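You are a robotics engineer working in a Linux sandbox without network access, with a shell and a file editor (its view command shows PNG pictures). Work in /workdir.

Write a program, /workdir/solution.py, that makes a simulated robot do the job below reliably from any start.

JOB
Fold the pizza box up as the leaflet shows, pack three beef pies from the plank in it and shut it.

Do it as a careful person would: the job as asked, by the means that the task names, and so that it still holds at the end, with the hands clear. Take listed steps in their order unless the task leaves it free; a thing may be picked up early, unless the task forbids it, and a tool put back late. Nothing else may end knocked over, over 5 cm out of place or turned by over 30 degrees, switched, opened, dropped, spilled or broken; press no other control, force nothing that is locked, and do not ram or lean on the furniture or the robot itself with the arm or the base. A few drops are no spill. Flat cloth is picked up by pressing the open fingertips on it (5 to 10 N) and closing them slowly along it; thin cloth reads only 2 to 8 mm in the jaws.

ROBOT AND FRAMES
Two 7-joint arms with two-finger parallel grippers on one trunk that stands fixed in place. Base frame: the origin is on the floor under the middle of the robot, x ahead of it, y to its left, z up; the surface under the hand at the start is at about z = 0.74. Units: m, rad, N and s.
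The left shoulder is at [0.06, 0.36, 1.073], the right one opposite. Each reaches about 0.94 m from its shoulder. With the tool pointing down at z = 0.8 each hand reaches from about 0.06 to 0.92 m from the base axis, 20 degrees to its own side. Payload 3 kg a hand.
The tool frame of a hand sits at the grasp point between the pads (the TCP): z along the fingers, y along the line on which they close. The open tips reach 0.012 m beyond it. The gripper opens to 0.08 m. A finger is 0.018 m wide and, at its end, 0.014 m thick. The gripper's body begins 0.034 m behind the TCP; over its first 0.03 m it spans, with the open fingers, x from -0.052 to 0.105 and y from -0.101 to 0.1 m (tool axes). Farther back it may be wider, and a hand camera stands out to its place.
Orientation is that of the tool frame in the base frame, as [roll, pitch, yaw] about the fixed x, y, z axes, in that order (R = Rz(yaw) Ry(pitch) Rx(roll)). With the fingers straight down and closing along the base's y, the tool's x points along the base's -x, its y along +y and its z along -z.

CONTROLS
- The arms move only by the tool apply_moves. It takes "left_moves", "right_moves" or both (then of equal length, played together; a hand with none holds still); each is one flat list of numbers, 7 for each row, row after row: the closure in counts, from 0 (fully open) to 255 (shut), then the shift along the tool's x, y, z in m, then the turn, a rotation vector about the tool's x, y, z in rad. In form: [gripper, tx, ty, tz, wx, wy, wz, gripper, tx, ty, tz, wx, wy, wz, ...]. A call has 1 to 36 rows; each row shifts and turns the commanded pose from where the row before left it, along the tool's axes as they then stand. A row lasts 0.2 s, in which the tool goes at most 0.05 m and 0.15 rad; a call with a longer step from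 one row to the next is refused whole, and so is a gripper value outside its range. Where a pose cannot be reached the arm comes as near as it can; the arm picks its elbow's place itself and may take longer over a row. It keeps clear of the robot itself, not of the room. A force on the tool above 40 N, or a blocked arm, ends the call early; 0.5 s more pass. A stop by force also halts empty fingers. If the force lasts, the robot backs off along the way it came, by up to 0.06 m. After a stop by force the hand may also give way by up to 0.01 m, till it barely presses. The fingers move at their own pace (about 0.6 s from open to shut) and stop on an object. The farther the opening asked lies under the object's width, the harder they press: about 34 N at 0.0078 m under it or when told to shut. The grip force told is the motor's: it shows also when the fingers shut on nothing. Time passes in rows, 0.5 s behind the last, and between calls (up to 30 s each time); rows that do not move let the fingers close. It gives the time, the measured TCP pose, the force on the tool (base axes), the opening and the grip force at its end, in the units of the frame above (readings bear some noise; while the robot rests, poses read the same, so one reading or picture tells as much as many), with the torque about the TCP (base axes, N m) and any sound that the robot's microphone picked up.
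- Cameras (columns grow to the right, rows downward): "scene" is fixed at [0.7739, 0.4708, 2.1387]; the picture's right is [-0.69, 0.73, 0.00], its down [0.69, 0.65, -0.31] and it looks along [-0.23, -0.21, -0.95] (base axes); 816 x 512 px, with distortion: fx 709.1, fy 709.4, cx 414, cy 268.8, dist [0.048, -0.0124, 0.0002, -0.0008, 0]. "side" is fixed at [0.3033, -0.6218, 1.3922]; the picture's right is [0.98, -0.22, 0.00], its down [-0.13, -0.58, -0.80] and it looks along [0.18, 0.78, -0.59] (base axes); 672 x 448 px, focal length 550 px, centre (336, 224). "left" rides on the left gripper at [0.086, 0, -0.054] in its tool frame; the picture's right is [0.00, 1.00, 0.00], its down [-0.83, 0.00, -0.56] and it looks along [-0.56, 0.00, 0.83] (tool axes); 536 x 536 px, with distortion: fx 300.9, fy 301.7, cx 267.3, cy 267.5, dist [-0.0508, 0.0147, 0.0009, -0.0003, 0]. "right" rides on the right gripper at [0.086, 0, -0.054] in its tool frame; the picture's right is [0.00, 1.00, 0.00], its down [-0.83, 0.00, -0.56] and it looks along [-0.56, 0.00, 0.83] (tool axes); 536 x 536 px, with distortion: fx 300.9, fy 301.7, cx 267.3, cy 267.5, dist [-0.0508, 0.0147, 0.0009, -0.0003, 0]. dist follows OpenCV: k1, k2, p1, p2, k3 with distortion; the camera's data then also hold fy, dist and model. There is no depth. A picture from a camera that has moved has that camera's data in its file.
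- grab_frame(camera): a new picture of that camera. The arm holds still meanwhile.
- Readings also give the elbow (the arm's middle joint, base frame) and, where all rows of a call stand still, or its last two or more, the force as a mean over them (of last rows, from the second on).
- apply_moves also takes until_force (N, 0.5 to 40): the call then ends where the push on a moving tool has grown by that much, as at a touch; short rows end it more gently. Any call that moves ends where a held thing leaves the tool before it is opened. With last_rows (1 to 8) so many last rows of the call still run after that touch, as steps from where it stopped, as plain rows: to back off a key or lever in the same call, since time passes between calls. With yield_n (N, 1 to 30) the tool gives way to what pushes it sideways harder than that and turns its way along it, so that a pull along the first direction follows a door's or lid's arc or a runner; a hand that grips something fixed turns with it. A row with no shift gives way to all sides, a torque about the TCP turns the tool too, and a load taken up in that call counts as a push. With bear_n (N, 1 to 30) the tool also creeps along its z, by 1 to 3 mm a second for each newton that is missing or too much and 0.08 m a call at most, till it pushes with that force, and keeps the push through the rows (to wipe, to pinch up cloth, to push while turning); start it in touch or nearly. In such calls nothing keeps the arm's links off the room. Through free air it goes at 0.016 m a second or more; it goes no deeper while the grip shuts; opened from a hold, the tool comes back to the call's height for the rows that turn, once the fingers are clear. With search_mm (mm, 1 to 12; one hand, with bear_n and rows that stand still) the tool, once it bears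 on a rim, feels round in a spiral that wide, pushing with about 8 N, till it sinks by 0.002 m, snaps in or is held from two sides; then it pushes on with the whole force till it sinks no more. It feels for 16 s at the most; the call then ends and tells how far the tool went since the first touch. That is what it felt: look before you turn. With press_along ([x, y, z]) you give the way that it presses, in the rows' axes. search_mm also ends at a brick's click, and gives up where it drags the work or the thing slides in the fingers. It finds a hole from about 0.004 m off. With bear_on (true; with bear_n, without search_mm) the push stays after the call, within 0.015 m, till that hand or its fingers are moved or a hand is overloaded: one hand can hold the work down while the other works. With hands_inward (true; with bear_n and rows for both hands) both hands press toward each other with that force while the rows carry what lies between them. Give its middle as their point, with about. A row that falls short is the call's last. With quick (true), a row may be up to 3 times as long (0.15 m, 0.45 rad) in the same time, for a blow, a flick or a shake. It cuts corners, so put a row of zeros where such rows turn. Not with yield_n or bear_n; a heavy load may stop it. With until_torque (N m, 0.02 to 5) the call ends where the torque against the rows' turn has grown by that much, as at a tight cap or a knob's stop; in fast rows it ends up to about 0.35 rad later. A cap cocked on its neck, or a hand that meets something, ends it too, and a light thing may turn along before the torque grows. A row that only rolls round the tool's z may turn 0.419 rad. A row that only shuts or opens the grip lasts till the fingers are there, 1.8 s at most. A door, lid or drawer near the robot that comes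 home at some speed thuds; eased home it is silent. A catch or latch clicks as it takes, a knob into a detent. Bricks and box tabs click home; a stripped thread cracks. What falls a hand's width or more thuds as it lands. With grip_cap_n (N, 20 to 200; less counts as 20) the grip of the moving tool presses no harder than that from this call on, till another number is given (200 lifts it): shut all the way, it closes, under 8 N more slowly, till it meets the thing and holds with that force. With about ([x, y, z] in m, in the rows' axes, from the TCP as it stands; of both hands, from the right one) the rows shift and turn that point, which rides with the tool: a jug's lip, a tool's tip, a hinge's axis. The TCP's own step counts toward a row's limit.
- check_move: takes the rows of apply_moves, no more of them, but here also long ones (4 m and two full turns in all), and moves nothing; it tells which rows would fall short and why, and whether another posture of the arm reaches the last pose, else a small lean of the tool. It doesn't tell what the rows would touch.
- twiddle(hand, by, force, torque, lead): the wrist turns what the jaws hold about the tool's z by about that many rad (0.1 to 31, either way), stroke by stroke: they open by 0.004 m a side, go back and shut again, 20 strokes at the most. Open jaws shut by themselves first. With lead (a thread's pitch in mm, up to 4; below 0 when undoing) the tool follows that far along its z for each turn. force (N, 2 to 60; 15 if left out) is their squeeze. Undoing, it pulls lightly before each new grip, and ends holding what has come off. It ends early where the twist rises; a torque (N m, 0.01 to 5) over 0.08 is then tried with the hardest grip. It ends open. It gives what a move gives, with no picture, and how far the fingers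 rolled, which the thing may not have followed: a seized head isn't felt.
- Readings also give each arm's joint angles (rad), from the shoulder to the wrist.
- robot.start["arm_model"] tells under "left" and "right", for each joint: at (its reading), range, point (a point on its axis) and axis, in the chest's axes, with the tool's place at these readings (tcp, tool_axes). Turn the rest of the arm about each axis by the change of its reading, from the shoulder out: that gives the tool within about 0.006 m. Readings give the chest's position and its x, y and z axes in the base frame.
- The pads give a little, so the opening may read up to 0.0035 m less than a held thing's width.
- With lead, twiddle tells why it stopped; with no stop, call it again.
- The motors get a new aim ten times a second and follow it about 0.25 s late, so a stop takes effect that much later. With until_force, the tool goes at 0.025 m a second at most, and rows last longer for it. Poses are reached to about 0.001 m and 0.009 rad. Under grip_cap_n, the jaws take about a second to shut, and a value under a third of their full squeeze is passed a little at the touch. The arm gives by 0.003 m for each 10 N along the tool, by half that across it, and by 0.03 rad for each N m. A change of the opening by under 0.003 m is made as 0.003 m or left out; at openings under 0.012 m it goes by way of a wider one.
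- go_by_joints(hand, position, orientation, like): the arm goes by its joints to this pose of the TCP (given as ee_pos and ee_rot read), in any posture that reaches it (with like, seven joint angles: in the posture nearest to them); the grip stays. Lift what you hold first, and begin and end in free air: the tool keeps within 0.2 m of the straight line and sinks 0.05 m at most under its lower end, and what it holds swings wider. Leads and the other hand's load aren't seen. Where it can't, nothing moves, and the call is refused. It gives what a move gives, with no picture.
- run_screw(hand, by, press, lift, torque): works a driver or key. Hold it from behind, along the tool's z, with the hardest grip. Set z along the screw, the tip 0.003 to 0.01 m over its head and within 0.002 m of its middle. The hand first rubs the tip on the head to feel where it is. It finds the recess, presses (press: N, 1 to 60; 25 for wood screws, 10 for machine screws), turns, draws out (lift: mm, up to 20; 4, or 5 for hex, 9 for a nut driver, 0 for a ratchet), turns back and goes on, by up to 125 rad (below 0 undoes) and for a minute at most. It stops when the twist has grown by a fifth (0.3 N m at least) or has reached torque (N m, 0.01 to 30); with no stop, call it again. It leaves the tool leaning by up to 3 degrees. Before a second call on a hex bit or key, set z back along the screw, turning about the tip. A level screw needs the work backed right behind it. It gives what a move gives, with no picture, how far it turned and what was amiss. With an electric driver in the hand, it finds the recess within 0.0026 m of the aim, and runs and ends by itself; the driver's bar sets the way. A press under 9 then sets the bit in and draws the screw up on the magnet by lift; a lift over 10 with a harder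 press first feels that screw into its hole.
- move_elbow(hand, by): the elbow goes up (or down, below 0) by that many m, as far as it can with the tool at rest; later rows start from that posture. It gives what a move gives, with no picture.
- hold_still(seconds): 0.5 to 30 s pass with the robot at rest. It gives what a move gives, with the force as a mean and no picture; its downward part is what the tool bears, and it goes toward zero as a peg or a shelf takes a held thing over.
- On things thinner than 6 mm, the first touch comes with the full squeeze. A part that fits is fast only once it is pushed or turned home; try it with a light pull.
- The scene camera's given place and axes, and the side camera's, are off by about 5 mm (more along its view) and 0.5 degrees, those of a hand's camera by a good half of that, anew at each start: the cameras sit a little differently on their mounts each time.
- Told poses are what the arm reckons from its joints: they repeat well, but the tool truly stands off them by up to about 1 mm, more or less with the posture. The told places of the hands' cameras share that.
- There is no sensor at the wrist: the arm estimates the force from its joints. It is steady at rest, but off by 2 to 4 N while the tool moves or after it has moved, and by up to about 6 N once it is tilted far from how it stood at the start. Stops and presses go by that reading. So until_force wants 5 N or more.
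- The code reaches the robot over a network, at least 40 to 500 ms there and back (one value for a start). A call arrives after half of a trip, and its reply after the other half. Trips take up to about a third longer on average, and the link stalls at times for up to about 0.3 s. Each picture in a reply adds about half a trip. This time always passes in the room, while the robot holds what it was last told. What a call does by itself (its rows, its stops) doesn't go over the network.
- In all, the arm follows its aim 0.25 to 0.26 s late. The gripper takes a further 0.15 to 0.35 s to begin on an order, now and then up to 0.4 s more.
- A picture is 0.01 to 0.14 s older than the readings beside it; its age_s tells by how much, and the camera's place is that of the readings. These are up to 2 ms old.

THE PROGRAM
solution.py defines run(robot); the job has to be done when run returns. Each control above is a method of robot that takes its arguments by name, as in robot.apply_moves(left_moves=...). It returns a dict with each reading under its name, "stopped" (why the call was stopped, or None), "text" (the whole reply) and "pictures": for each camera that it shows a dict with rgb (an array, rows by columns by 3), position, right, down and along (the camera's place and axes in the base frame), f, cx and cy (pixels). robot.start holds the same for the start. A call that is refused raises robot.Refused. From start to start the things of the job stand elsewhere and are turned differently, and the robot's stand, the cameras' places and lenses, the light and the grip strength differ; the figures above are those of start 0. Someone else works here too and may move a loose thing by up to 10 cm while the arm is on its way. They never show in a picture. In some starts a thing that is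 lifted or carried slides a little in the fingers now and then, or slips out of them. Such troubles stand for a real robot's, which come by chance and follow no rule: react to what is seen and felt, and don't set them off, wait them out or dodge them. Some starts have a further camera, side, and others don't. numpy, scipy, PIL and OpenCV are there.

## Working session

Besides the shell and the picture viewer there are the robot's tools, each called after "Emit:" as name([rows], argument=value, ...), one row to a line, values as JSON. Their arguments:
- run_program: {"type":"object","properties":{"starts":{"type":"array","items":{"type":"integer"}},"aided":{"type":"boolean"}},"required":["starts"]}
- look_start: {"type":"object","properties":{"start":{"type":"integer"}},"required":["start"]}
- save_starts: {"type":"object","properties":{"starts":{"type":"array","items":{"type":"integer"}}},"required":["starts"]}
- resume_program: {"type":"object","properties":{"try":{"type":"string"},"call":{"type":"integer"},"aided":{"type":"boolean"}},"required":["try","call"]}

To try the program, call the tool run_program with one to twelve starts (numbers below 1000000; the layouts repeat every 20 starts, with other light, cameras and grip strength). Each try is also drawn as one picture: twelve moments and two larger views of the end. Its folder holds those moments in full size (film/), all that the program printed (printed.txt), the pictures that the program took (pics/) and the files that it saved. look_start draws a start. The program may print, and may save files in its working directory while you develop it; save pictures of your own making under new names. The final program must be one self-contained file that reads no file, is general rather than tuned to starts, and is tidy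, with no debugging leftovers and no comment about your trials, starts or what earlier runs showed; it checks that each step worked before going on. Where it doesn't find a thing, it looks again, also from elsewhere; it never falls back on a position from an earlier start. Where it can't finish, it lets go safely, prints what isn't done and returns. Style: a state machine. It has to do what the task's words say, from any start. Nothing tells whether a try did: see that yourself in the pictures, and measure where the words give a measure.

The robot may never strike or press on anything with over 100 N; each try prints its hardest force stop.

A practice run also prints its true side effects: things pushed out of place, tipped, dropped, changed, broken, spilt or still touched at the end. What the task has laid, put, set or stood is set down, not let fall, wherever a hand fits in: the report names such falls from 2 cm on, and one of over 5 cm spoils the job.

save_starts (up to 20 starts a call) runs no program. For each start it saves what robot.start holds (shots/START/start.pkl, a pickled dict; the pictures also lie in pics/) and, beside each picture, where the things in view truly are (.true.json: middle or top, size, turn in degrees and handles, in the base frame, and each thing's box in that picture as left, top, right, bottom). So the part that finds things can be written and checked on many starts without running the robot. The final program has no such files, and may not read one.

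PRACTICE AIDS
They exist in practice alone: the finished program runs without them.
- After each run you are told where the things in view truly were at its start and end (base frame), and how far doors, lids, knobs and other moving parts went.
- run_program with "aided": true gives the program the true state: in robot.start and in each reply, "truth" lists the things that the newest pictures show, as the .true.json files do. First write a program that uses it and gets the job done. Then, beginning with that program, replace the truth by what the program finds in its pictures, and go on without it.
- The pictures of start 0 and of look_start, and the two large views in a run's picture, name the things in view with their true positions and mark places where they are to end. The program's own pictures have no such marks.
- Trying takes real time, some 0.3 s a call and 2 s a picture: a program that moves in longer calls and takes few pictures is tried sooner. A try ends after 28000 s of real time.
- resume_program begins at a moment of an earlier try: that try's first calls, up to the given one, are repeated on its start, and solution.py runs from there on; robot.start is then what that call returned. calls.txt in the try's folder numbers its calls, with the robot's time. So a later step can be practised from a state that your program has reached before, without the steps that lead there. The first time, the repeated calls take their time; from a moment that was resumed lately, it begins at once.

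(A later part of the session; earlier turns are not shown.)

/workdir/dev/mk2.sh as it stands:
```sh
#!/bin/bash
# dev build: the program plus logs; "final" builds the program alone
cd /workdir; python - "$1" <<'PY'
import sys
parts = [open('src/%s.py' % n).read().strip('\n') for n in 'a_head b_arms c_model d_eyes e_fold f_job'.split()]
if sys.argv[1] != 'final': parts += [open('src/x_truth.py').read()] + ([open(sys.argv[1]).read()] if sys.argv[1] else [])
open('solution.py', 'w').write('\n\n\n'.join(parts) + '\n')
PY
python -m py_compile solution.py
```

```bash
cd /workdir; tail -6 runs/161_start289/log.txt | cut -c1-200; grep pies runs/161_start289/trace.txt | tail -2 | cut -c1-250; dev/mk2.sh final; cp solution.py dev/final_v7.py; diff dev/final_v6.py dev/final_v7.py; grep -nE "open\(|pickle|truth|import |log\(" solution.py
```

```text
pack          t=646 box 438 -20 0.5 
pack          t=681 box 438 -20 0.5 
pack          t=715 box 438 -20 0.5 
shut          t=761 box 444 22 4.1 back=90 lid=73 fW=88 nW=89
shut          t=770 box 444 22 4.2 
press         t=791 box 444 15 4.3 lid=92 !TRUE [ 1.  -0.1  0. ] lid=90
   pies [634. 338. 766.] true [436. -47. 757.] [395.   9. 757.] [636. 337. 766.]
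   pies [478.  11. 766.] [437. -44. 766.] [396.  11. 766.] true [436. -47. 757.] [395.   9. 757.] [478.  10. 757.]
730c730,731
<         An upright wall gives no backing and the card would slide off, so the walls pass upright one after the other.
---
>         An upright wall gives way at its rim and the card would slide off, so the walls pass upright one after the
>         other. A wall that stands already is only backed, at its foot.
748,750d748
<         standing = {hand: stand > 40 for hand, stand in stands.items()}
<         midway = {hand: stand + 15 if any(standing.values()) else 52 for hand, stand in stands.items()}
<         tops = dict(zip(sorted(HANDS[::-1], key=standing.get, reverse=True), (131, 140)))
753,755c751,760
<         arms.move({hand: way(hand, np.linspace(stands[hand], midway[hand], 7)) for hand in HANDS})
<         if not any(standing.values()) and arms.give('left')[0] - arms.give('right')[0] < 1.5:
<             raise Trouble('a wall has not come up')
---
>         low, high = sorted(HANDS, key=stands.get)
>         if stands[high] > 58:
>             midway, tops = stands, {low: 135}
>             arms.move({low: way(low, np.array([stands[low]])),
>                        high: [creases[high].finger(out, 8, axes(high, 125)) for out in (40, 0)]}, step=6)
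>         else:
>             midway, tops = {hand: max(52, stand + 15) for hand, stand in stands.items()}, {'right': 131, 'left': 140}
>             arms.move({hand: way(hand, np.linspace(stands[hand], midway[hand], 7)) for hand in HANDS})
>             if stands[high] < 40 and arms.give('left')[0] - arms.give('right')[0] < 1.5:
>                 raise Trouble('a wall has not come up')
784c789
<     def fold_ears(self, end, sides):
---
>     def fold_ears(self, end, sides, berth):
787c792
<         The finger rises with the ear, which hangs on a leaning wall; held low, the ear would snag on the floor.
---
>         The finger comes down `berth` beside the ear and rises with it; held low, the ear would snag on the floor.
804,805c809,810
<             arms.fly({hand: [(vec(*spot(0, 16)[:2], 90), axes), (spot(0, 16),)]})
<             arms.move({hand: [(spot(a),) for a in np.linspace(0, top, 16)]})
---
>             arms.fly({hand: [(vec(*spot(0, berth)[:2], 90), axes), (spot(0, berth),)]})
>             arms.move({hand: [(spot(a),) for a in np.linspace(0, top, 16)]}, step=20)
1293c1298,1299
<         self.folder.fold_ears(end, self.lower_than(80, f'{END[end]} ear'))
---
>         berth = 42 if self.tries['sides'] > 1 else 16       # a wall that has been bent too far has splayed ears
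>         self.folder.fold_ears(end, self.lower_than(80, f'{END[end]} ear'), berth)
6:import re
7:from functools import partial
9:import cv2
10:import numpy as np
11:from scipy.spatial.transform import Rotation
346:        red, green, blue = np.log(cv2.GaussianBlur(rgb.astype(np.float32), (0, 0), 0.6) + 2).transpose(2, 0, 1)
```

Emit:
run_program(starts=[309,308,300,301,302,303,304,305,306,307,313,351])

```text
start 309: the program ran to its end; ended at 669 s after 342 calls; force stops 0; side effects: none; picture: runs/162_start309/film.png
truly, at the start (base frame, m): pizza box middle [0.415, -0.005, 0.741], turned -172.0 degrees; beef pie middle [0.537, 0.335, 0.766], turned 138.0 degrees; pizza box inside top [0.416, -0.006, 0.743], turned -172.0 degrees; beef pie middle [0.636, 0.337, 0.766], turned 178.0 degrees; beef pie middle [0.441, 0.31, 0.766], turned 98.0 degrees; plank middle [0.538, 0.329, 0.746], turned -82.0 degrees; pizza box inner wall middle [0.391, 0.169, 0.741], turned to 0.0 degrees (shut 90.0, open 0.0); pizza box back wall middle [0.432, -0.124, 0.741], turned to -0.0 degrees (shut 90.0, open 0.0); pizza box wall top middle [0.395, 0.142, 0.741], turned to -0.0 degrees (shut 90.0, open 0.0); pizza box right side middle [0.301, -0.021, 0.741], turned to 0.0 degrees (shut 90.0, open 0.0); pizza box right back ear middle [0.318, -0.14, 0.741], turned to 0.0 degrees (shut 90.0, open 0.0); pizza box left front ear middle [0.513, 0.133, 0.741], turned to -0.0 degrees (shut 90.0, open 0.0); pizza box left side middle [0.53, 0.011, 0.741], turned to 0.0 degrees (shut 90.0, open 0.0); pizza box front wall middle [0.399, 0.115, 0.741], turned to -0.0 degrees (shut 90.0, open 0.0); pizza box left back ear middle [0.546, -0.108, 0.741], turned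 to 0.0 degrees (shut 90.0, open 0.0); pizza box lid middle [0.448, -0.239, 0.741], turned to 0.0 degrees (shut 90.0, open 0.0)
truly, at the end (base frame, m): pizza box middle [0.436, 0.027, 0.741], turned -180.0 degrees; beef pie middle [0.435, 0.001, 0.757], turned 99.0 degrees; pizza box inside top [0.436, 0.025, 0.743], turned -180.0 degrees; beef pie middle [0.393, 0.063, 0.757], turned 137.0 degrees; beef pie middle [0.479, 0.063, 0.757], turned 178.0 degrees; pizza box wall top middle [0.436, 0.12, 0.79], turned to 78.7 degrees (shut 90.0, open 0.0); pizza box lid middle [0.436, 0.022, 0.789], turned to 89.8 degrees (shut 90.0, open 0.0); pizza box lid flap middle [0.436, 0.111, 0.769], turned to 98.7 degrees (shut 90.0, open 0.0); pizza box inner wall middle [0.436, 0.117, 0.767], turned to 100.3 degrees (shut 90.0, open 0.0); pizza box front wall middle [0.436, 0.124, 0.766], turned to 89.5 degrees (shut 90.0, open 0.0); pizza box left front ear middle [0.498, 0.12, 0.766], turned to 89.6 degrees (shut 90.0, open 0.0); pizza box right front ear middle [0.373, 0.12, 0.766], turned to 89.6 degrees (shut 90.0, open 0.0); pizza box left lid wing middle [0.523, 0.026, 0.77], turned to 87.6 degrees (shut 90.0, open 0.0); pizza box right lid wing middle [0.348, 0.025, 0.77], turned to 87.6 degrees (shut 90.0, open 0.0); pizza box left side middle [0.528, 0.027, 0.766], turned to 89.2 degrees (shut 90.0, open 0.0); pizza box right side middle [0.344, 0.027, 0.766], turned to 89.2 degrees (shut 90.0, open 0.0)
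truly, parts that move: pizza box inner wall turns from 90 (shut) to 0 (open) degrees: 0 at the start, 0 to 111.6 on the way, 100.3 at the end; pizza box back wall turns from 90 (shut) to 0 (open) degrees: -0 at the start, -0.6 to 90.5 on the way, 90.4 at the end; pizza box wall top turns from 90 (shut) to 0 (open) degrees: -0 at the start, -0.2 to 80 on the way, 78.7 at the end; pizza box right side turns from 90 (shut) to 0 (open) degrees: 0 at the start, 0 to 138.9 on the way, 89.2 at the end; pizza box right back ear turns from 90 (shut) to 0 (open) degrees: 0 at the start, -6.7 to 156.5 on the way, 90.2 at the end; pizza box left front ear turns from 90 (shut) to 0 (open) degrees: -0 at the start, -0.2 to 157.9 on the way, 89.6 at the end; pizza box left side turns from 90 (shut) to 0 (open) degrees: 0 at the start, 0 to 134.4 on the way, 89.2 at the end; pizza box front wall turns from 90 (shut) to 0 (open) degrees: -0 at the start, -0.1 to 90.7 on the way, 89.5 at the end
The box is folded, packed and shut.

start 308: the program ran to its end; ended at 690 s after 349 calls; force stops 0; side effects: none; picture: runs/162_start308/film.png
truly, at the start (base frame, m): pizza box middle [0.439, 0.03, 0.741], turned -164.0 degrees; beef pie middle [0.529, 0.37, 0.766], turned 69.0 degrees; pizza box inside top [0.44, 0.028, 0.743], turned -164.0 degrees; beef pie middle [0.566, 0.278, 0.766], turned 109.0 degrees; beef pie middle [0.472, 0.45, 0.766], turned 29.0 degrees; box leaflet middle [0.814, -0.001, 0.873], turned -85.0 degrees; pizza box left side middle [0.551, 0.061, 0.741], turned to 0.0 degrees (shut 90.0, open 0.0); pizza box left back ear middle [0.583, -0.054, 0.741], turned to 0.0 degrees (shut 90.0, open 0.0); pizza box left front ear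 middle [0.517, 0.179, 0.741], turned to -0.0 degrees (shut 90.0, open 0.0); plank middle [0.524, 0.367, 0.746], turned -151.0 degrees; pizza box back wall middle [0.472, -0.086, 0.741], turned to -0.0 degrees (shut 90.0, open 0.0); pizza box left lid wing middle [0.606, -0.172, 0.741], turned to 0.0 degrees (shut 90.0, open 0.0); pizza box inner wall middle [0.391, 0.198, 0.741], turned to 0.0 degrees (shut 90.0, open 0.0); pizza box wall top middle [0.399, 0.172, 0.741], turned to -0.0 degrees (shut 90.0, open 0.0); pizza box front wall middle [0.406, 0.146, 0.741], turned to -0.0 degrees (shut 90.0, open 0.0); pizza box lid middle [0.504, -0.197, 0.741], turned to 0.0 degrees (shut 90.0, open 0.0)
truly, at the end (base frame, m): pizza box middle [0.435, -0.003, 0.741], turned 178.0 degrees; beef pie middle [0.433, -0.029, 0.757], turned 107.0 degrees; pizza box inside top [0.435, -0.005, 0.743], turned 178.0 degrees; beef pie middle [0.394, 0.033, 0.757], turned 33.0 degrees; beef pie middle [0.478, 0.03, 0.757], turned -63.0 degrees; pizza box wall top middle [0.438, 0.091, 0.79], turned to 80.4 degrees (shut 90.0, open 0.0); pizza box lid middle [0.435, -0.007, 0.789], turned to 89.6 degrees (shut 90.0, open 0.0); pizza box lid flap middle [0.438, 0.08, 0.77], turned to 99.8 degrees (shut 90.0, open 0.0); pizza box inner wall middle [0.438, 0.087, 0.767], turned to 98.6 degrees (shut 90.0, open 0.0); pizza box front wall middle [0.438, 0.094, 0.766], turned to 89.5 degrees (shut 90.0, open 0.0); pizza box right front ear middle [0.376, 0.093, 0.766], turned to 89.6 degrees (shut 90.0, open 0.0); pizza box left front ear middle [0.501, 0.088, 0.766], turned to 89.6 degrees (shut 90.0, open 0.0); pizza box right lid wing middle [0.347, -0.001, 0.771], turned to 87.6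 degrees (shut 90.0, open 0.0); pizza box left lid wing middle [0.523, -0.007, 0.771], turned to 87.6 degrees (shut 90.0, open 0.0); pizza box back wall middle [0.432, -0.099, 0.766], turned to 90.5 degrees (shut 90.0, open 0.0); pizza box right side middle [0.343, 0.0, 0.766], turned to 89.1 degrees (shut 90.0, open 0.0)
truly, parts that move: pizza box left side turns from 90 (shut) to 0 (open) degrees: 0 at the start, 0 to 137.8 on the way, 89.1 at the end; pizza box left back ear turns from 90 (shut) to 0 (open) degrees: 0 at the start, -5 to 156.7 on the way, 90 at the end; pizza box left front ear turns from 90 (shut) to 0 (open) degrees: -0 at the start, -4.8 to 157.7 on the way, 89.6 at the end; pizza box back wall turns from 90 (shut) to 0 (open) degrees: -0 at the start, -0.8 to 90.5 on the way, 90.5 at the end; pizza box left lid wing turns from 90 (shut) to 0 (open) degrees: 0 at the start, 0 to 100.3 on the way, 87.6 at the end; pizza box inner wall turns from 90 (shut) to 0 (open) degrees: 0 at the start, 0 to 109 on the way, 98.6 at the end; pizza box wall top turns from 90 (shut) to 0 (open) degrees: -0 at the start, -0.2 to 97 on the way, 80.4 at the end; pizza box front wall turns from 90 (shut) to 0 (open) degrees: -0 at the start, -0.2 to 90.6 on the way, 89.5 at the end
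The box is folded, packed and shut.

start 300: the program ran to its end; ended at 711 s after 357 calls; force stops 1, the hardest at 40 N; side effects: none; picture: runs/162_start300/film.png
truly, at the start (base frame, m): pizza box middle [0.433, 0.145, 0.741], turned -157.0 degrees; beef pie middle [0.491, 0.568, 0.766], turned 44.0 degrees; pizza box inside top [0.434, 0.143, 0.743], turned -157.0 degrees; beef pie middle [0.628, 0.427, 0.766], turned 124.0 degrees; beef pie middle [0.568, 0.506, 0.766], turned 84.0 degrees; pizza box back wall middle [0.48, 0.034, 0.741], turned to -0.0 degrees (shut 90.0, open 0.0); pizza box lid middle [0.525, -0.073, 0.741], turned to 0.0 degrees (shut 90.0, open 0.0); pizza box left back ear middle [0.586, 0.079, 0.741], turned to 0.0 degrees (shut 90.0, open 0.0); pizza box right back ear middle [0.374, -0.011, 0.741], turned to 0.0 degrees (shut 90.0, open 0.0); plank middle [0.564, 0.502, 0.746], turned -136.0 degrees; pizza box left lid wing middle [0.624, -0.035, 0.741], turned to 0.0 degrees (shut 90.0, open 0.0); pizza box right lid wing middle [0.429, -0.117, 0.741], turned to 0.0 degrees (shut 90.0, open 0.0); pizza box left side middle [0.54, 0.19, 0.741], turned to 0.0 degrees (shut 90.0, open 0.0); pizza box right side middle [0.327, 0.1, 0.741], turned to 0.0 degrees (shut 90.0, open 0.0); box leaflet middle [0.774, 0.016, 0.873], turned -90.0 degrees; pizza box inner wall middle [0.365, 0.306, 0.741], turned to 0.0 degrees (shut 90.0, open 0.0)
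truly, at the end (base frame, m): pizza box middle [0.434, 0.026, 0.741], turned -179.0 degrees; pizza box inside top [0.434, 0.025, 0.743], turned -179.0 degrees; pizza box wall top middle [0.433, 0.12, 0.79], turned to 80.0 degrees (shut 90.0, open 0.0); pizza box lid middle [0.434, 0.022, 0.789], turned to 89.9 degrees (shut 90.0, open 0.0); pizza box lid flap middle [0.433, 0.109, 0.769], turned to 100.0 degrees (shut 90.0, open 0.0); pizza box inner wall middle [0.433, 0.116, 0.767], turned to 99.1 degrees (shut 90.0, open 0.0); pizza box front wall middle [0.433, 0.123, 0.766], turned to 89.5 degrees (shut 90.0, open 0.0); pizza box right front ear middle [0.37, 0.119, 0.766], turned to 89.6 degrees (shut 90.0, open 0.0); pizza box left front ear middle [0.496, 0.12, 0.766], turned to 89.6 degrees (shut 90.0, open 0.0); pizza box right lid wing middle [0.346, 0.024, 0.77], turned to 87.7 degrees (shut 90.0, open 0.0); pizza box left lid wing middle [0.522, 0.026, 0.77], turned to 87.6 degrees (shut 90.0, open 0.0); pizza box right side middle [0.342, 0.025, 0.766], turned to 89.2 degrees (shut 90.0, open 0.0); pizza box left side middle [0.526, 0.027, 0.766], turned to 89.2 degrees (shut 90.0, open 0.0); pizza box back wall middle [0.435, -0.07, 0.766], turned to 90.4 degrees (shut 90.0, open 0.0); pizza box right back ear middle [0.37, -0.068, 0.766], turned to 90.4 degrees (shut 90.0, open 0.0); pizza box left back ear middle [0.5, -0.066, 0.766], turned to 90.2 degrees (shut 90.0, open 0.0)
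truly, parts that move: pizza box back wall turns from 90 (shut) to 0 (open) degrees: -0 at the start, -0.7 to 90.4 on the way, 90.4 at the end; pizza box lid turns from 90 (shut) to 0 (open) degrees: 0 at the start, -1.9 to 89.9 on the way, 89.9 at the end; pizza box left back ear turns from 90 (shut) to 0 (open) degrees: 0 at the start, -3.3 to 157.3 on the way, 90.2 at the end; pizza box right back ear turns from 90 (shut) to 0 (open) degrees: 0 at the start, -2.8 to 157.4 on the way, 90.4 at the end; pizza box left lid wing turns from 90 (shut) to 0 (open) degrees: 0 at the start, 0 to 97.2 on the way, 87.6 at the end; pizza box right lid wing turns from 90 (shut) to 0 (open) degrees: 0 at the start, 0 to 101.6 on the way, 87.7 at the end; pizza box left side turns from 90 (shut) to 0 (open) degrees: 0 at the start, 0 to 136.7 on the way, 89.2 at the end; pizza box right side turns from 90 (shut) to 0 (open) degrees: 0 at the start, 0 to 136.4 on the way, 89.2 at the end
While folding the front ears: stopped in row 12 (right hand): the force on the tool passed its limit at 40 N (the readings are from after the stop); the commanded pose is now the measured one
The box is folded, packed and shut.

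start 301: the program ran to its end; ended at 721 s after 372 calls; force stops 0; side effects: none; picture: runs/162_start301/film.png
truly, at the start (base frame, m): pizza box middle [0.531, 0.166, 0.741], turned -172.0 degrees; beef pie middle [0.501, 0.479, 0.766], turned 73.0 degrees; pizza box inside top [0.532, 0.165, 0.743], turned -172.0 degrees; beef pie middle [0.689, 0.423, 0.766], turned 153.0 degrees; beef pie middle [0.598, 0.463, 0.766], turned 113.0 degrees; pizza box right back ear middle [0.434, 0.031, 0.741], turned to 0.0 degrees (shut 90.0, open 0.0); pizza box back wall middle [0.549, 0.047, 0.741], turned to -0.0 degrees (shut 90.0, open 0.0); plank middle [0.596, 0.457, 0.746], turned -107.0 degrees; pizza box right side middle [0.417, 0.15, 0.741], turned to 0.0 degrees (shut 90.0, open 0.0); pizza box right lid wing middle [0.461, -0.086, 0.741], turned to 0.0 degrees (shut 90.0, open 0.0); pizza box lid middle [0.565, -0.068, 0.741], turned to 0.0 degrees (shut 90.0, open 0.0); pizza box inner wall middle [0.506, 0.339, 0.741], turned to 0.0 degrees (shut 90.0, open 0.0); pizza box wall top middle [0.51, 0.313, 0.741], turned to -0.0 degrees (shut 90.0, open 0.0); pizza box left back ear middle [0.663, 0.064, 0.741], turned to 0.0 degrees (shut 90.0, open 0.0); pizza box front wall middle [0.514, 0.286, 0.741], turned to -0.0 degrees (shut 90.0, open 0.0); pizza box left lid wing middle [0.671, -0.055, 0.741], turned to 0.0 degrees (shut 90.0, open 0.0)
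truly, at the end (base frame, m): pizza box middle [0.47, 0.025, 0.741], turned 180.0 degrees; beef pie middle [0.469, 0.0, 0.757], turned 94.0 degrees; pizza box inside top [0.47, 0.023, 0.743], turned 180.0 degrees; beef pie middle [0.429, 0.059, 0.757], turned 23.0 degrees; beef pie middle [0.512, 0.059, 0.757], turned -16.0 degrees; pizza box wall top middle [0.47, 0.119, 0.79], turned to 79.9 degrees (shut 90.0, open 0.0); pizza box lid middle [0.47, 0.02, 0.79], turned to 89.4 degrees (shut 90.0, open 0.0); pizza box lid flap middle [0.47, 0.109, 0.77], turned to 99.6 degrees (shut 90.0, open 0.0); pizza box inner wall middle [0.47, 0.115, 0.767], turned to 99.1 degrees (shut 90.0, open 0.0); pizza box front wall middle [0.47, 0.122, 0.766], turned to 89.5 degrees (shut 90.0, open 0.0); pizza box right front ear middle [0.407, 0.119, 0.766], turned to 89.6 degrees (shut 90.0, open 0.0); pizza box left front ear middle [0.533, 0.118, 0.766], turned to 89.6 degrees (shut 90.0, open 0.0); pizza box right lid wing middle [0.382, 0.024, 0.771], turned to 87.6 degrees (shut 90.0, open 0.0); pizza box left lid wing middle [0.558, 0.024, 0.771], turned to 87.6 degrees (shut 90.0, open 0.0); pizza box back wall middle [0.469, -0.071, 0.766], turned to 90.5 degrees (shut 90.0, open 0.0); pizza box right side middle [0.378, 0.025, 0.766], turned to 89.1 degrees (shut 90.0, open 0.0)
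truly, parts that move: pizza box right back ear turns from 90 (shut) to 0 (open) degrees: 0 at the start, -2.9 to 157.1 on the way, 90.5 at the end; pizza box back wall turns from 90 (shut) to 0 (open) degrees: -0 at the start, -0.6 to 90.5 on the way, 90.5 at the end; pizza box right side turns from 90 (shut) to 0 (open) degrees: 0 at the start, 0 to 136.4 on the way, 89.1 at the end; pizza box right lid wing turns from 90 (shut) to 0 (open) degrees: 0 at the start, 0 to 93.8 on the way, 87.6 at the end; pizza box lid turns from 90 (shut) to 0 (open) degrees: 0 at the start, -2 to 89.4 on the way, 89.4 at the end; pizza box inner wall turns from 90 (shut) to 0 (open) degrees: 0 at the start, 0 to 110 on the way, 99.1 at the end; pizza box wall top turns from 90 (shut) to 0 (open) degrees: -0 at the start, -0.2 to 90.9 on the way, 79.9 at the end; pizza box left back ear turns from 90 (shut) to 0 (open) degrees: 0 at the start, -1.4 to 157.5 on the way, 90.5 at the end
While packing the pies: the pie is not between the fingers
The box is folded, packed and shut.

start 302: the program ran to its end; ended at 221 s after 124 calls; force stops 0; side effects: none; picture: runs/162_start302/film.png
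truly, at the start (base frame, m): pizza box middle [0.652, 0.174, 0.741], turned 174.0 degrees; beef pie middle [0.641, 0.607, 0.766], turned 166.0 degrees; pizza box inside top [0.652, 0.172, 0.743], turned 174.0 degrees; beef pie middle [0.544, 0.626, 0.766], turned 126.0 degrees; beef pie middle [0.446, 0.621, 0.766], turned 86.0 degrees; pizza box right back ear middle [0.524, 0.067, 0.741], turned to 0.0 degrees (shut 90.0, open 0.0); pizza box back wall middle [0.639, 0.054, 0.741], turned to -0.0 degrees (shut 90.0, open 0.0); pizza box right lid wing middle [0.52, -0.052, 0.741], turned to 0.0 degrees (shut 90.0, open 0.0); pizza box right side middle [0.537, 0.187, 0.741], turned to 0.0 degrees (shut 90.0, open 0.0); pizza box lid middle [0.626, -0.061, 0.741], turned to 0.0 degrees (shut 90.0, open 0.0); pizza box left back ear middle [0.753, 0.042, 0.741], turned to 0.0 degrees (shut 90.0, open 0.0); pizza box left lid wing middle [0.73, -0.076, 0.741], turned to 0.0 degrees (shut 90.0, open 0.0); pizza box lid flap middle [0.613, -0.171, 0.741], turned to 0.0 degrees (shut 90.0, open 0.0); pizza box left side middle [0.767, 0.161, 0.741], turned to 0.0 degrees (shut 90.0, open 0.0); pizza box right front ear middle [0.551, 0.309, 0.741], turned to -0.0 degrees (shut 90.0, open 0.0); pizza box front wall middle [0.666, 0.294, 0.741], turned to -0.0 degrees (shut 90.0, open 0.0)
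truly, at the end (base frame, m): pizza box middle [0.568, -0.017, 0.741], turned 176.0 degrees; beef pie middle [0.641, 0.607, 0.766], turned 166.0 degrees; pizza box inside top [0.568, -0.019, 0.743], turned 176.0 degrees; beef pie middle [0.544, 0.626, 0.766], turned 126.0 degrees; beef pie middle [0.446, 0.621, 0.766], turned 86.0 degrees; pizza box lid middle [0.554, -0.253, 0.742], turned to 0.0 degrees (shut 90.0, open 0.0); pizza box front wall middle [0.576, 0.103, 0.742], turned to 0.5 degrees (shut 90.0, open 0.0); pizza box left side middle [0.659, -0.023, 0.766], turned to 92.1 degrees (shut 90.0, open 0.0); pizza box left front ear middle [0.681, 0.094, 0.766], turned to -30.4 degrees (shut 90.0, open 0.0); pizza box wall top middle [0.577, 0.13, 0.742], turned to -0.0 degrees (shut 90.0, open 0.0); pizza box right front ear middle [0.465, 0.112, 0.756], turned to 0.1 degrees (shut 90.0, open 0.0); pizza box back wall middle [0.561, -0.138, 0.741], turned to -0.0 degrees (shut 90.0, open 0.0); pizza box inner wall middle [0.579, 0.157, 0.742], turned to 0.0 degrees (shut 90.0, open 0.0); pizza box left lid wing middle [0.659, -0.263, 0.742], turned to 1.4 degrees (shut 90.0, open 0.0); pizza box right side middle [0.458, -0.011, 0.756], turned to 37.2 degrees (shut 90.0, open 0.0); pizza box right lid wing middle [0.448, -0.25, 0.742], turned to 0.0 degrees (shut 90.0, open 0.0)
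truly, parts that move: pizza box right back ear turns from 90 (shut) to 0 (open) degrees: 0 at the start, 0 to 0.2 on the way, 0.2 at the end; pizza box back wall turns from 90 (shut) to 0 (open) degrees: -0 at the start, -0.6 to 1.7 on the way, -0 at the end; pizza box right lid wing turns from 90 (shut) to 0 (open) degrees: 0 at the start, 0 to 0 on the way, 0 at the end; pizza box right side turns from 90 (shut) to 0 (open) degrees: 0 at the start, 0 to 70.5 on the way, 37.2 at the end; pizza box lid turns from 90 (shut) to 0 (open) degrees: 0 at the start, 0 to 0.4 on the way, 0 at the end; pizza box left back ear turns from 90 (shut) to 0 (open) degrees: 0 at the start, -65.5 to 0.2 on the way, -30.7 at the end; pizza box left lid wing turns from 90 (shut) to 0 (open) degrees: 0 at the start, 0 to 1.4 on the way, 1.4 at the end; pizza box lid flap turns from 90 (shut) to 0 (open) degrees: 0 at the start, 0 to 0 on the way, -0 at the end
While folding the side walls: out of reach
While folding the side walls: out of reach
While folding the side walls: out of reach
While folding the side walls: out of reach
Not finished: folding the side walls did not succeed, and the steps after it are not done.

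start 303: the program ran to its end; ended at 642 s after 332 calls; force stops 0; side effects: none; picture: runs/162_start303/film.png
truly, at the start (base frame, m): pizza box middle [0.437, 0.067, 0.741], turned -173.0 degrees; beef pie middle [0.401, 0.397, 0.766], turned -26.0 degrees; pizza box inside top [0.437, 0.066, 0.743], turned -173.0 degrees; beef pie middle [0.492, 0.359, 0.766], turned -66.0 degrees; beef pie middle [0.59, 0.344, 0.766], turned -106.0 degrees; pizza box right side middle [0.322, 0.052, 0.741], turned to 0.0 degrees (shut 90.0, open 0.0); pizza box back wall middle [0.453, -0.052, 0.741], turned to -0.0 degrees (shut 90.0, open 0.0); pizza box right back ear middle [0.338, -0.067, 0.741], turned to 0.0 degrees (shut 90.0, open 0.0); pizza box left side middle [0.552, 0.082, 0.741], turned to 0.0 degrees (shut 90.0, open 0.0); pizza box front wall middle [0.421, 0.187, 0.741], turned to -0.0 degrees (shut 90.0, open 0.0); plank middle [0.493, 0.365, 0.746], turned 74.0 degrees; pizza box left back ear middle [0.567, -0.037, 0.741], turned to 0.0 degrees (shut 90.0, open 0.0); pizza box right front ear middle [0.306, 0.174, 0.741], turned to -0.0 degrees (shut 90.0, open 0.0); pizza box wall top middle [0.418, 0.214, 0.741], turned to -0.0 degrees (shut 90.0, open 0.0); pizza box inner wall middle [0.414, 0.241, 0.741], turned to 0.0 degrees (shut 90.0, open 0.0); pizza box lid middle [0.468, -0.167, 0.741], turned to 0.0 degrees (shut 90.0, open 0.0)
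truly, at the end (base frame, m): pizza box middle [0.436, 0.023, 0.741], turned -179.0 degrees; beef pie middle [0.435, -0.003, 0.757], turned -105.0 degrees; pizza box inside top [0.436, 0.021, 0.743], turned -179.0 degrees; beef pie middle [0.393, 0.057, 0.757], turned -91.0 degrees; pizza box wall top middle [0.434, 0.117, 0.79], turned to 79.7 degrees (shut 90.0, open 0.0); pizza box lid middle [0.436, 0.018, 0.789], turned to 89.8 degrees (shut 90.0, open 0.0); pizza box lid flap middle [0.434, 0.106, 0.77], turned to 99.9 degrees (shut 90.0, open 0.0); pizza box inner wall middle [0.434, 0.113, 0.767], turned to 99.3 degrees (shut 90.0, open 0.0); pizza box front wall middle [0.434, 0.12, 0.766], turned to 89.5 degrees (shut 90.0, open 0.0); pizza box left front ear middle [0.497, 0.117, 0.766], turned to 89.6 degrees (shut 90.0, open 0.0); pizza box right front ear middle [0.371, 0.115, 0.766], turned to 89.6 degrees (shut 90.0, open 0.0); pizza box left lid wing middle [0.523, 0.023, 0.77], turned to 87.6 degrees (shut 90.0, open 0.0); pizza box right lid wing middle [0.348, 0.02, 0.77], turned to 87.6 degrees (shut 90.0, open 0.0); pizza box back wall middle [0.437, -0.073, 0.766], turned to 90.3 degrees (shut 90.0, open 0.0); pizza box left side middle [0.527, 0.025, 0.766], turned to 89.1 degrees (shut 90.0, open 0.0); pizza box right side middle [0.344, 0.022, 0.766], turned to 89.1 degrees (shut 90.0, open 0.0)
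truly, parts that move: pizza box right side turns from 90 (shut) to 0 (open) degrees: 0 at the start, 0 to 136.4 on the way, 89.1 at the end; pizza box back wall turns from 90 (shut) to 0 (open) degrees: -0 at the start, -0.6 to 90.5 on the way, 90.3 at the end; pizza box right back ear turns from 90 (shut) to 0 (open) degrees: 0 at the start, -3 to 156.5 on the way, 90.1 at the end; pizza box left side turns from 90 (shut) to 0 (open) degrees: 0 at the start, 0 to 137.3 on the way, 89.1 at the end; pizza box front wall turns from 90 (shut) to 0 (open) degrees: -0 at the start, -0.1 to 90.6 on the way, 89.5 at the end; pizza box left back ear turns from 90 (shut) to 0 (open) degrees: 0 at the start, -4.2 to 157.1 on the way, 89.8 at the end; pizza box right front ear turns from 90 (shut) to 0 (open) degrees: -0 at the start, -2.8 to 157 on the way, 89.6 at the end; pizza box wall top turns from 90 (shut) to 0 (open) degrees: -0 at the start, -0.2 to 87 on the way, 79.7 at the end
The box is folded, packed and shut.

start 304: the program ran to its end; ended at 733 s after 354 calls; force stops 1, the hardest at 40 N; side effects: none; picture: runs/162_start304/film.png
truly, at the start (base frame, m): pizza box middle [0.448, 0.072, 0.741], turned 180.0 degrees; beef pie middle [0.466, 0.364, 0.766], turned -23.0 degrees; pizza box inside top [0.448, 0.07, 0.743], turned 180.0 degrees; beef pie middle [0.656, 0.318, 0.766], turned -103.0 degrees; beef pie middle [0.558, 0.329, 0.766], turned -63.0 degrees; box leaflet middle [0.73, -0.061, 0.873], turned -86.0 degrees; pizza box left back ear middle [0.562, -0.049, 0.741], turned to 0.0 degrees (shut 90.0, open 0.0); pizza box left side middle [0.563, 0.071, 0.741], turned to 0.0 degrees (shut 90.0, open 0.0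); pizza box back wall middle [0.447, -0.049, 0.741], turned to -0.0 degrees (shut 90.0, open 0.0); pizza box left lid wing middle [0.552, -0.168, 0.741], turned to 0.0 degrees (shut 90.0, open 0.0); pizza box lid middle [0.446, -0.164, 0.741], turned to 0.0 degrees (shut 90.0, open 0.0); pizza box inner wall middle [0.449, 0.247, 0.741], turned to 0.0 degrees (shut 90.0, open 0.0); pizza box right front ear middle [0.333, 0.195, 0.741], turned to -0.0 degrees (shut 90.0, open 0.0); pizza box wall top middle [0.449, 0.22, 0.741], turned to -0.0 degrees (shut 90.0, open 0.0); plank middle [0.56, 0.335, 0.746], turned 77.0 degrees; pizza box front wall middle [0.449, 0.193, 0.741], turned to -0.0 degrees (shut 90.0, open 0.0)
truly, at the end (base frame, m): pizza box middle [0.437, 0.019, 0.741], turned 180.0 degrees; beef pie middle [0.438, -0.008, 0.757], turned -106.0 degrees; pizza box inside top [0.437, 0.017, 0.743], turned 180.0 degrees; beef pie middle [0.396, 0.053, 0.757], turned -64.0 degrees; beef pie middle [0.48, 0.053, 0.757], turned -53.0 degrees; pizza box wall top middle [0.438, 0.113, 0.79], turned to 80.1 degrees (shut 90.0, open 0.0); pizza box lid middle [0.437, 0.015, 0.789], turned to 89.8 degrees (shut 90.0, open 0.0); pizza box lid flap middle [0.438, 0.102, 0.77], turned to 99.9 degrees (shut 90.0, open 0.0); pizza box inner wall middle [0.438, 0.109, 0.767], turned to 98.9 degrees (shut 90.0, open 0.0); pizza box front wall middle [0.438, 0.116, 0.766], turned to 89.5 degrees (shut 90.0, open 0.0); pizza box left front ear middle [0.5, 0.112, 0.766], turned to 89.6 degrees (shut 90.0, open 0.0); pizza box right front ear middle [0.375, 0.113, 0.766], turned to 89.6 degrees (shut 90.0, open 0.0); pizza box left lid wing middle [0.525, 0.017, 0.77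], turned to 87.6 degrees (shut 90.0, open 0.0); pizza box right lid wing middle [0.349, 0.018, 0.77], turned to 87.6 degrees (shut 90.0, open 0.0); pizza box left side middle [0.529, 0.019, 0.766], turned to 89.1 degrees (shut 90.0, open 0.0); pizza box right side middle [0.345, 0.02, 0.766], turned to 89.1 degrees (shut 90.0, open 0.0)
truly, parts that move: pizza box left back ear turns from 90 (shut) to 0 (open) degrees: 0 at the start, -2.8 to 156.4 on the way, 89.8 at the end; pizza box left side turns from 90 (shut) to 0 (open) degrees: 0 at the start, 0 to 136.4 on the way, 89.1 at the end; pizza box back wall turns from 90 (shut) to 0 (open) degrees: -0 at the start, -0.6 to 90.5 on the way, 90.3 at the end; pizza box left lid wing turns from 90 (shut) to 0 (open) degrees: 0 at the start, 0 to 101.7 on the way, 87.6 at the end; pizza box lid turns from 90 (shut) to 0 (open) degrees: 0 at the start, -2 to 89.8 on the way, 89.8 at the end; pizza box inner wall turns from 90 (shut) to 0 (open) degrees: 0 at the start, 0 to 106.7 on the way, 98.9 at the end; pizza box right front ear turns from 90 (shut) to 0 (open) degrees: -0 at the start, -2.4 to 157.3 on the way, 89.6 at the end; pizza box wall top turns from 90 (shut) to 0 (open) degrees: -0 at the start, -0.2 to 90.4 on the way, 80.1 at the end
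While folding the front ears: stopped in row 11 (right hand): the force on the tool passed its limit at 40 N (the readings are from after the stop); the commanded pose is now the measured one
The box is folded, packed and shut.

start 305: the program ran to its end; ended at 688 s after 361 calls; force stops 1, the hardest at 40 N; side effects: none; picture: runs/162_start305/film.png
truly, at the start (base frame, m): pizza box middle [0.467, 0.004, 0.741], turned 159.0 degrees; beef pie middle [0.364, 0.327, 0.766], turned 92.0 degrees; pizza box inside top [0.467, 0.003, 0.743], turned 159.0 degrees; beef pie middle [0.462, 0.342, 0.766], turned 132.0 degrees; beef pie middle [0.56, 0.333, 0.766], turned 172.0 degrees; plank middle [0.462, 0.336, 0.746], turned -88.0 degrees; pizza box right side middle [0.359, 0.045, 0.741], turned to 0.0 degrees (shut 90.0, open 0.0); pizza box right front ear middle [0.402, 0.16, 0.741], turned to -0.0 degrees (shut 90.0, open 0.0); pizza box front wall middle [0.51, 0.117, 0.741], turned to -0.0 degrees (shut 90.0, open 0.0); pizza box right back ear middle [0.317, -0.068, 0.741], turned to 0.0 degrees (shut 90.0, open 0.0); pizza box back wall middle [0.425, -0.109, 0.741], turned to -0.0 degrees (shut 90.0, open 0.0); pizza box wall top middle [0.519, 0.143, 0.741], turned to -0.0 degrees (shut 90.0, open 0.0); pizza box left side middle [0.575, -0.036, 0.741], turned to 0.0 degrees (shut 90.0, open 0.0); pizza box inner wall middle [0.529, 0.168, 0.741], turned to 0.0 degrees (shut 90.0, open 0.0); pizza box left front ear middle [0.618, 0.078, 0.741], turned to -0.0 degrees (shut 90.0, open 0.0); pizza box left back ear middle [0.533, -0.149, 0.741], turned to 0.0 degrees (shut 90.0, open 0.0)
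truly, at the end (base frame, m): pizza box middle [0.435, 0.025, 0.741], turned -179.0 degrees; beef pie middle [0.435, -0.001, 0.757], turned 93.0 degrees; pizza box inside top [0.435, 0.023, 0.743], turned -179.0 degrees; beef pie middle [0.393, 0.059, 0.757], turned 122.0 degrees; beef pie middle [0.478, 0.06, 0.757], turned 172.0 degrees; pizza box wall top middle [0.433, 0.119, 0.79], turned to 79.8 degrees (shut 90.0, open 0.0); pizza box lid middle [0.435, 0.021, 0.789], turned to 89.8 degrees (shut 90.0, open 0.0); pizza box lid flap middle [0.433, 0.108, 0.769], turned to 100.0 degrees (shut 90.0, open 0.0); pizza box inner wall middle [0.433, 0.115, 0.767], turned to 99.2 degrees (shut 90.0, open 0.0); pizza box front wall middle [0.433, 0.122, 0.766], turned to 89.5 degrees (shut 90.0, open 0.0); pizza box left front ear middle [0.496, 0.12, 0.766], turned to 89.6 degrees (shut 90.0, open 0.0); pizza box right front ear middle [0.371, 0.117, 0.766], turned to 89.6 degrees (shut 90.0, open 0.0); pizza box left lid wing middle [0.523, 0.025, 0.77], turned to 87.6 degrees (shut 90.0, open 0.0); pizza box right lid wing middle [0.347, 0.022, 0.77], turned to 87.6 degrees (shut 90.0, open 0.0); pizza box left side middle [0.527, 0.027, 0.766], turned to 89.2 degrees (shut 90.0, open 0.0); pizza box back wall middle [0.437, -0.071, 0.766], turned to 90.5 degrees (shut 90.0, open 0.0)
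truly, parts that move: pizza box right side turns from 90 (shut) to 0 (open) degrees: 0 at the start, 0 to 136.5 on the way, 89.2 at the end; pizza box right front ear turns from 90 (shut) to 0 (open) degrees: -0 at the start, -2.9 to 157.7 on the way, 89.6 at the end; pizza box front wall turns from 90 (shut) to 0 (open) degrees: -0 at the start, -0.1 to 90.6 on the way, 89.5 at the end; pizza box right back ear turns from 90 (shut) to 0 (open) degrees: 0 at the start, -3 to 156.9 on the way, 89.9 at the end; pizza box back wall turns from 90 (shut) to 0 (open) degrees: -0 at the start, -2.6 to 90.5 on the way, 90.5 at the end; pizza box wall top turns from 90 (shut) to 0 (open) degrees: -0 at the start, -0.2 to 90.7 on the way, 79.8 at the end; pizza box left side turns from 90 (shut) to 0 (open) degrees: 0 at the start, 0 to 135.3 on the way, 89.2 at the end; pizza box inner wall turns from 90 (shut) to 0 (open) degrees: 0 at the start, 0 to 109.5 on the way, 99.2 at the end
While raising the front wall: stopped in row 6 (left hand): the force on the tool passed its limit at 40 N (the readings are from after the stop); the commanded pose is now the measured one
The box is folded, packed and shut.

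start 306: the program ran to its end; ended at 711 s after 335 calls; force stops 0; side effects: none; picture: runs/162_start306/film.png
truly, at the start (base frame, m): pizza box middle [0.437, 0.114, 0.741], turned 174.0 degrees; beef pie middle [0.481, 0.493, 0.766], turned -34.0 degrees; pizza box inside top [0.436, 0.112, 0.743], turned 174.0 degrees; beef pie middle [0.572, 0.532, 0.766], turned -74.0 degrees; beef pie middle [0.384, 0.477, 0.766], turned 6.0 degrees; pizza box back wall middle [0.424, -0.007, 0.741], turned to -0.0 degrees (shut 90.0, open 0.0); pizza box right back ear middle [0.309, 0.006, 0.741], turned to 0.0 degrees (shut 90.0, open 0.0); pizza box right side middle [0.322, 0.126, 0.741], turned to 0.0 degrees (shut 90.0, open 0.0); pizza box left back ear middle [0.539, -0.018, 0.741], turned to 0.0 degrees (shut 90.0, open 0.0); pizza box left side middle [0.552, 0.101, 0.741], turned to 0.0 degrees (shut 90.0, open 0.0); pizza box lid middle [0.412, -0.121, 0.741], turned to 0.0 degrees (shut 90.0, open 0.0); plank middle [0.48, 0.498, 0.746], turned 106.0 degrees; pizza box front wall middle [0.449, 0.234, 0.741], turned to -0.0 degrees (shut 90.0, open 0.0); pizza box right lid wing middle [0.306, -0.114, 0.741], turned to 0.0 degrees (shut 90.0, open 0.0); pizza box right front ear middle [0.335, 0.247, 0.741], turned to -0.0 degrees (shut 90.0, open 0.0); pizza box wall top middle [0.452, 0.261, 0.741], turned to -0.0 degrees (shut 90.0, open 0.0)
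truly, at the end (base frame, m): pizza box middle [0.435, 0.029, 0.741], turned -178.0 degrees; beef pie middle [0.437, 0.001, 0.757], turned -82.0 degrees; pizza box inside top [0.435, 0.027, 0.743], turned -178.0 degrees; beef pie middle [0.394, 0.061, 0.757], turned -123.0 degrees; beef pie middle [0.478, 0.062, 0.757], turned -163.0 degrees; pizza box wall top middle [0.432, 0.122, 0.79], turned to 80.4 degrees (shut 90.0, open 0.0); pizza box lid middle [0.435, 0.024, 0.789], turned to 89.8 degrees (shut 90.0, open 0.0); pizza box lid flap middle [0.432, 0.112, 0.769], turned to 99.8 degrees (shut 90.0, open 0.0); pizza box inner wall middle [0.432, 0.118, 0.767], turned to 98.7 degrees (shut 90.0, open 0.0); pizza box front wall middle [0.432, 0.125, 0.766], turned to 89.5 degrees (shut 90.0, open 0.0); pizza box right front ear middle [0.369, 0.12, 0.766], turned to 89.6 degrees (shut 90.0, open 0.0); pizza box left front ear middle [0.495, 0.124, 0.766], turned to 89.6 degrees (shut 90.0, open 0.0); pizza box right lid wing middle [0.347, 0.025, 0.77], turned to 87.7 degrees (shut 90.0, open 0.0); pizza box left lid wing middle [0.522, 0.029, 0.77], turned to 87.6 degrees (shut 90.0, open 0.0); pizza box right side middle [0.343, 0.026, 0.766], turned to 89.2 degrees (shut 90.0, open 0.0); pizza box left side middle [0.526, 0.031, 0.766], turned to 89.2 degrees (shut 90.0, open 0.0)
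truly, parts that move: pizza box back wall turns from 90 (shut) to 0 (open) degrees: -0 at the start, -0.6 to 90.5 on the way, 90.5 at the end; pizza box right back ear turns from 90 (shut) to 0 (open) degrees: 0 at the start, -3.1 to 157.3 on the way, 90.9 at the end; pizza box right side turns from 90 (shut) to 0 (open) degrees: 0 at the start, 0 to 136.5 on the way, 89.2 at the end; pizza box left back ear turns from 90 (shut) to 0 (open) degrees: 0 at the start, -3 to 155.8 on the way, 90 at the end; pizza box left side turns from 90 (shut) to 0 (open) degrees: 0 at the start, 0 to 136.5 on the way, 89.2 at the end; pizza box lid turns from 90 (shut) to 0 (open) degrees: 0 at the start, -2 to 89.8 on the way, 89.8 at the end; pizza box front wall turns from 90 (shut) to 0 (open) degrees: -0 at the start, -0.2 to 90.6 on the way, 89.5 at the end; pizza box right lid wing turns from 90 (shut) to 0 (open) degrees: 0 at the start, 0 to 101.3 on the way, 87.7 at the end
The box is folded, packed and shut.

start 307: the program ran to its end; ended at 700 s after 361 calls; force stops 1, the hardest at 40 N; side effects: none; picture: runs/162_start307/film.png
truly, at the start (base frame, m): pizza box middle [0.418, -0.062, 0.741], turned -167.0 degrees; beef pie middle [0.47, 0.28, 0.766], turned 64.0 degrees; pizza box inside top [0.419, -0.064, 0.743], turned -167.0 degrees; beef pie middle [0.524, 0.468, 0.766], turned -16.0 degrees; beef pie middle [0.508, 0.37, 0.766], turned 24.0 degrees; plank middle [0.502, 0.372, 0.746], turned 164.0 degrees; pizza box front wall middle [0.391, 0.055, 0.741], turned to -0.0 degrees (shut 90.0, open 0.0); pizza box right side middle [0.306, -0.089, 0.741], turned to 0.0 degrees (shut 90.0, open 0.0); pizza box wall top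 middle [0.384, 0.082, 0.741], turned to -0.0 degrees (shut 90.0, open 0.0); pizza box left side middle [0.531, -0.036, 0.741], turned to 0.0 degrees (shut 90.0, open 0.0); pizza box inner wall middle [0.378, 0.108, 0.741], turned to 0.0 degrees (shut 90.0, open 0.0); pizza box right front ear middle [0.278, 0.03, 0.741], turned to -0.0 degrees (shut 90.0, open 0.0); pizza box left front ear middle [0.503, 0.083, 0.741], turned to -0.0 degrees (shut 90.0, open 0.0); pizza box back wall middle [0.446, -0.18, 0.741], turned to -0.0 degrees (shut 90.0, open 0.0); pizza box right back ear middle [0.334, -0.206, 0.741], turned to 0.0 degrees (shut 90.0, open 0.0); pizza box left back ear middle [0.558, -0.153, 0.741], turned to 0.0 degrees (shut 90.0, open 0.0)
truly, at the end (base frame, m): pizza box middle [0.438, 0.008, 0.741], turned -178.0 degrees; beef pie middle [0.439, -0.018, 0.757], turned 66.0 degrees; pizza box inside top [0.438, 0.006, 0.743], turned -178.0 degrees; beef pie middle [0.394, 0.042, 0.757], turned -9.0 degrees; beef pie middle [0.478, 0.044, 0.757], turned -103.0 degrees; pizza box wall top middle [0.435, 0.101, 0.79], turned to 80.3 degrees (shut 90.0, open 0.0); pizza box lid middle [0.438, 0.003, 0.789], turned to 89.9 degrees (shut 90.0, open 0.0); pizza box lid flap middle [0.435, 0.091, 0.769], turned to 99.5 degrees (shut 90.0, open 0.0); pizza box inner wall middle [0.435, 0.097, 0.767], turned to 98.8 degrees (shut 90.0, open 0.0); pizza box front wall middle [0.435, 0.104, 0.766], turned to 89.5 degrees (shut 90.0, open 0.0); pizza box right front ear middle [0.372, 0.099, 0.766], turned to 89.6 degrees (shut 90.0, open 0.0); pizza box left front ear middle [0.497, 0.103, 0.766], turned to 89.6 degrees (shut 90.0, open 0.0); pizza box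 right lid wing middle [0.35, 0.003, 0.77], turned to 87.6 degrees (shut 90.0, open 0.0); pizza box left lid wing middle [0.526, 0.009, 0.77], turned to 87.6 degrees (shut 90.0, open 0.0); pizza box right side middle [0.346, 0.005, 0.766], turned to 89.2 degrees (shut 90.0, open 0.0); pizza box left side middle [0.53, 0.011, 0.766], turned to 89.2 degrees (shut 90.0, open 0.0)
truly, parts that move: pizza box front wall turns from 90 (shut) to 0 (open) degrees: -0 at the start, -0 to 90.6 on the way, 89.5 at the end; pizza box right side turns from 90 (shut) to 0 (open) degrees: 0 at the start, 0 to 136.8 on the way, 89.2 at the end; pizza box wall top turns from 90 (shut) to 0 (open) degrees: -0 at the start, -0.2 to 90.5 on the way, 80.3 at the end; pizza box left side turns from 90 (shut) to 0 (open) degrees: 0 at the start, 0 to 136.2 on the way, 89.2 at the end; pizza box inner wall turns from 90 (shut) to 0 (open) degrees: 0 at the start, 0 to 111 on the way, 98.8 at the end; pizza box right front ear turns from 90 (shut) to 0 (open) degrees: -0 at the start, -3.4 to 158 on the way, 89.6 at the end; pizza box left front ear turns from 90 (shut) to 0 (open) degrees: -0 at the start, -2.4 to 156.5 on the way, 89.6 at the end; pizza box back wall turns from 90 (shut) to 0 (open) degrees: -0 at the start, -0.6 to 90.5 on the way, 90.5 at the end
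While folding the flap: stopped in row 5 (right hand): the force on the tool passed its limit at 40 N (the readings are from after the stop); the commanded pose is now the measured one
The box is folded, packed and shut.

start 313: the program ran to its end; ended at 692 s after 336 calls; force stops 0; side effects: none; picture: runs/162_start313/film.png
truly, at the start (base frame, m): pizza box middle [0.462, -0.012, 0.741], turned -177.0 degrees; beef pie middle [0.536, 0.319, 0.766], turned -100.0 degrees; pizza box inside top [0.462, -0.014, 0.743], turned -177.0 degrees; beef pie middle [0.343, 0.354, 0.766], turned -20.0 degrees; beef pie middle [0.438, 0.325, 0.766], turned -60.0 degrees; box leaflet middle [0.769, -0.042, 0.873], turned -85.0 degrees; pizza box left side middle [0.578, -0.006, 0.741], turned to 0.0 degrees (shut 90.0, open 0.0); pizza box left front ear middle [0.571, 0.116, 0.741], turned to -0.0 degrees (shut 90.0, open 0.0); pizza box left back ear middle [0.584, -0.126, 0.741], turned to 0.0 degrees (shut 90.0, open 0.0); plank middle [0.439, 0.33, 0.746], turned 80.0 degrees; pizza box front wall middle [0.456, 0.108, 0.741], turned to -0.0 degrees (shut 90.0, open 0.0); pizza box back wall middle [0.468, -0.133, 0.741], turned to -0.0 degrees (shut 90.0, open 0.0); pizza box wall top middle [0.455, 0.136, 0.741], turned to -0.0 degrees (shut 90.0, open 0.0); pizza box inner wall middle [0.453, 0.163, 0.741], turned to 0.0 degrees (shut 90.0, open 0.0); pizza box left lid wing middle [0.58, -0.246, 0.741], turned to 0.0 degrees (shut 90.0, open 0.0); pizza box right side middle [0.347, -0.018, 0.741], turned to 0.0 degrees (shut 90.0, open 0.0)
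truly, at the end (base frame, m): pizza box middle [0.433, 0.026, 0.741], turned -179.0 degrees; beef pie middle [0.434, -0.001, 0.757], turned -100.0 degrees; pizza box inside top [0.433, 0.024, 0.743], turned -179.0 degrees; beef pie middle [0.39, 0.057, 0.757], turned -59.0 degrees; beef pie middle [0.474, 0.059, 0.757], turned -41.0 degrees; pizza box wall top middle [0.431, 0.119, 0.79], turned to 80.0 degrees (shut 90.0, open 0.0); pizza box lid middle [0.433, 0.021, 0.789], turned to 89.7 degrees (shut 90.0, open 0.0); pizza box lid flap middle [0.431, 0.109, 0.77], turned to 99.1 degrees (shut 90.0, open 0.0); pizza box inner wall middle [0.431, 0.115, 0.767], turned to 99.0 degrees (shut 90.0, open 0.0); pizza box front wall middle [0.431, 0.123, 0.766], turned to 89.5 degrees (shut 90.0, open 0.0); pizza box right front ear middle [0.369, 0.118, 0.766], turned to 89.6 degrees (shut 90.0, open 0.0); pizza box left front ear middle [0.494, 0.12, 0.766], turned to 89.6 degrees (shut 90.0, open 0.0); pizza box right lid wing middle [0.345, 0.023, 0.77], turned to 87.6 degrees (shut 90.0, open 0.0); pizza box left lid wing middle [0.521, 0.026, 0.77], turned to 87.6 degrees (shut 90.0, open 0.0); pizza box right side middle [0.341, 0.024, 0.766], turned to 89.1 degrees (shut 90.0, open 0.0); pizza box left side middle [0.525, 0.027, 0.766], turned to 89.1 degrees (shut 90.0, open 0.0)
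truly, parts that move: pizza box left side turns from 90 (shut) to 0 (open) degrees: 0 at the start, 0 to 137.4 on the way, 89.1 at the end; pizza box left front ear turns from 90 (shut) to 0 (open) degrees: -0 at the start, -4.1 to 156.3 on the way, 89.6 at the end; pizza box left back ear turns from 90 (shut) to 0 (open) degrees: 0 at the start, -4.3 to 156.5 on the way, 90 at the end; pizza box front wall turns from 90 (shut) to 0 (open) degrees: -0 at the start, -0.1 to 90.9 on the way, 89.5 at the end; pizza box back wall turns from 90 (shut) to 0 (open) degrees: -0 at the start, -2.6 to 90.5 on the way, 90.5 at the end; pizza box wall top turns from 90 (shut) to 0 (open) degrees: -0 at the start, -0.3 to 94.4 on the way, 80 at the end; pizza box inner wall turns from 90 (shut) to 0 (open) degrees: 0 at the start, 0 to 107.3 on the way, 99 at the end; pizza box left lid wing turns from 90 (shut) to 0 (open) degrees: 0 at the start, 0 to 99.2 on the way, 87.6 at the end
The box is folded, packed and shut.

start 351: the program ran to its end; ended at 721 s after 356 calls; force stops 0; side effects: none; picture: runs/162_start351/film.png
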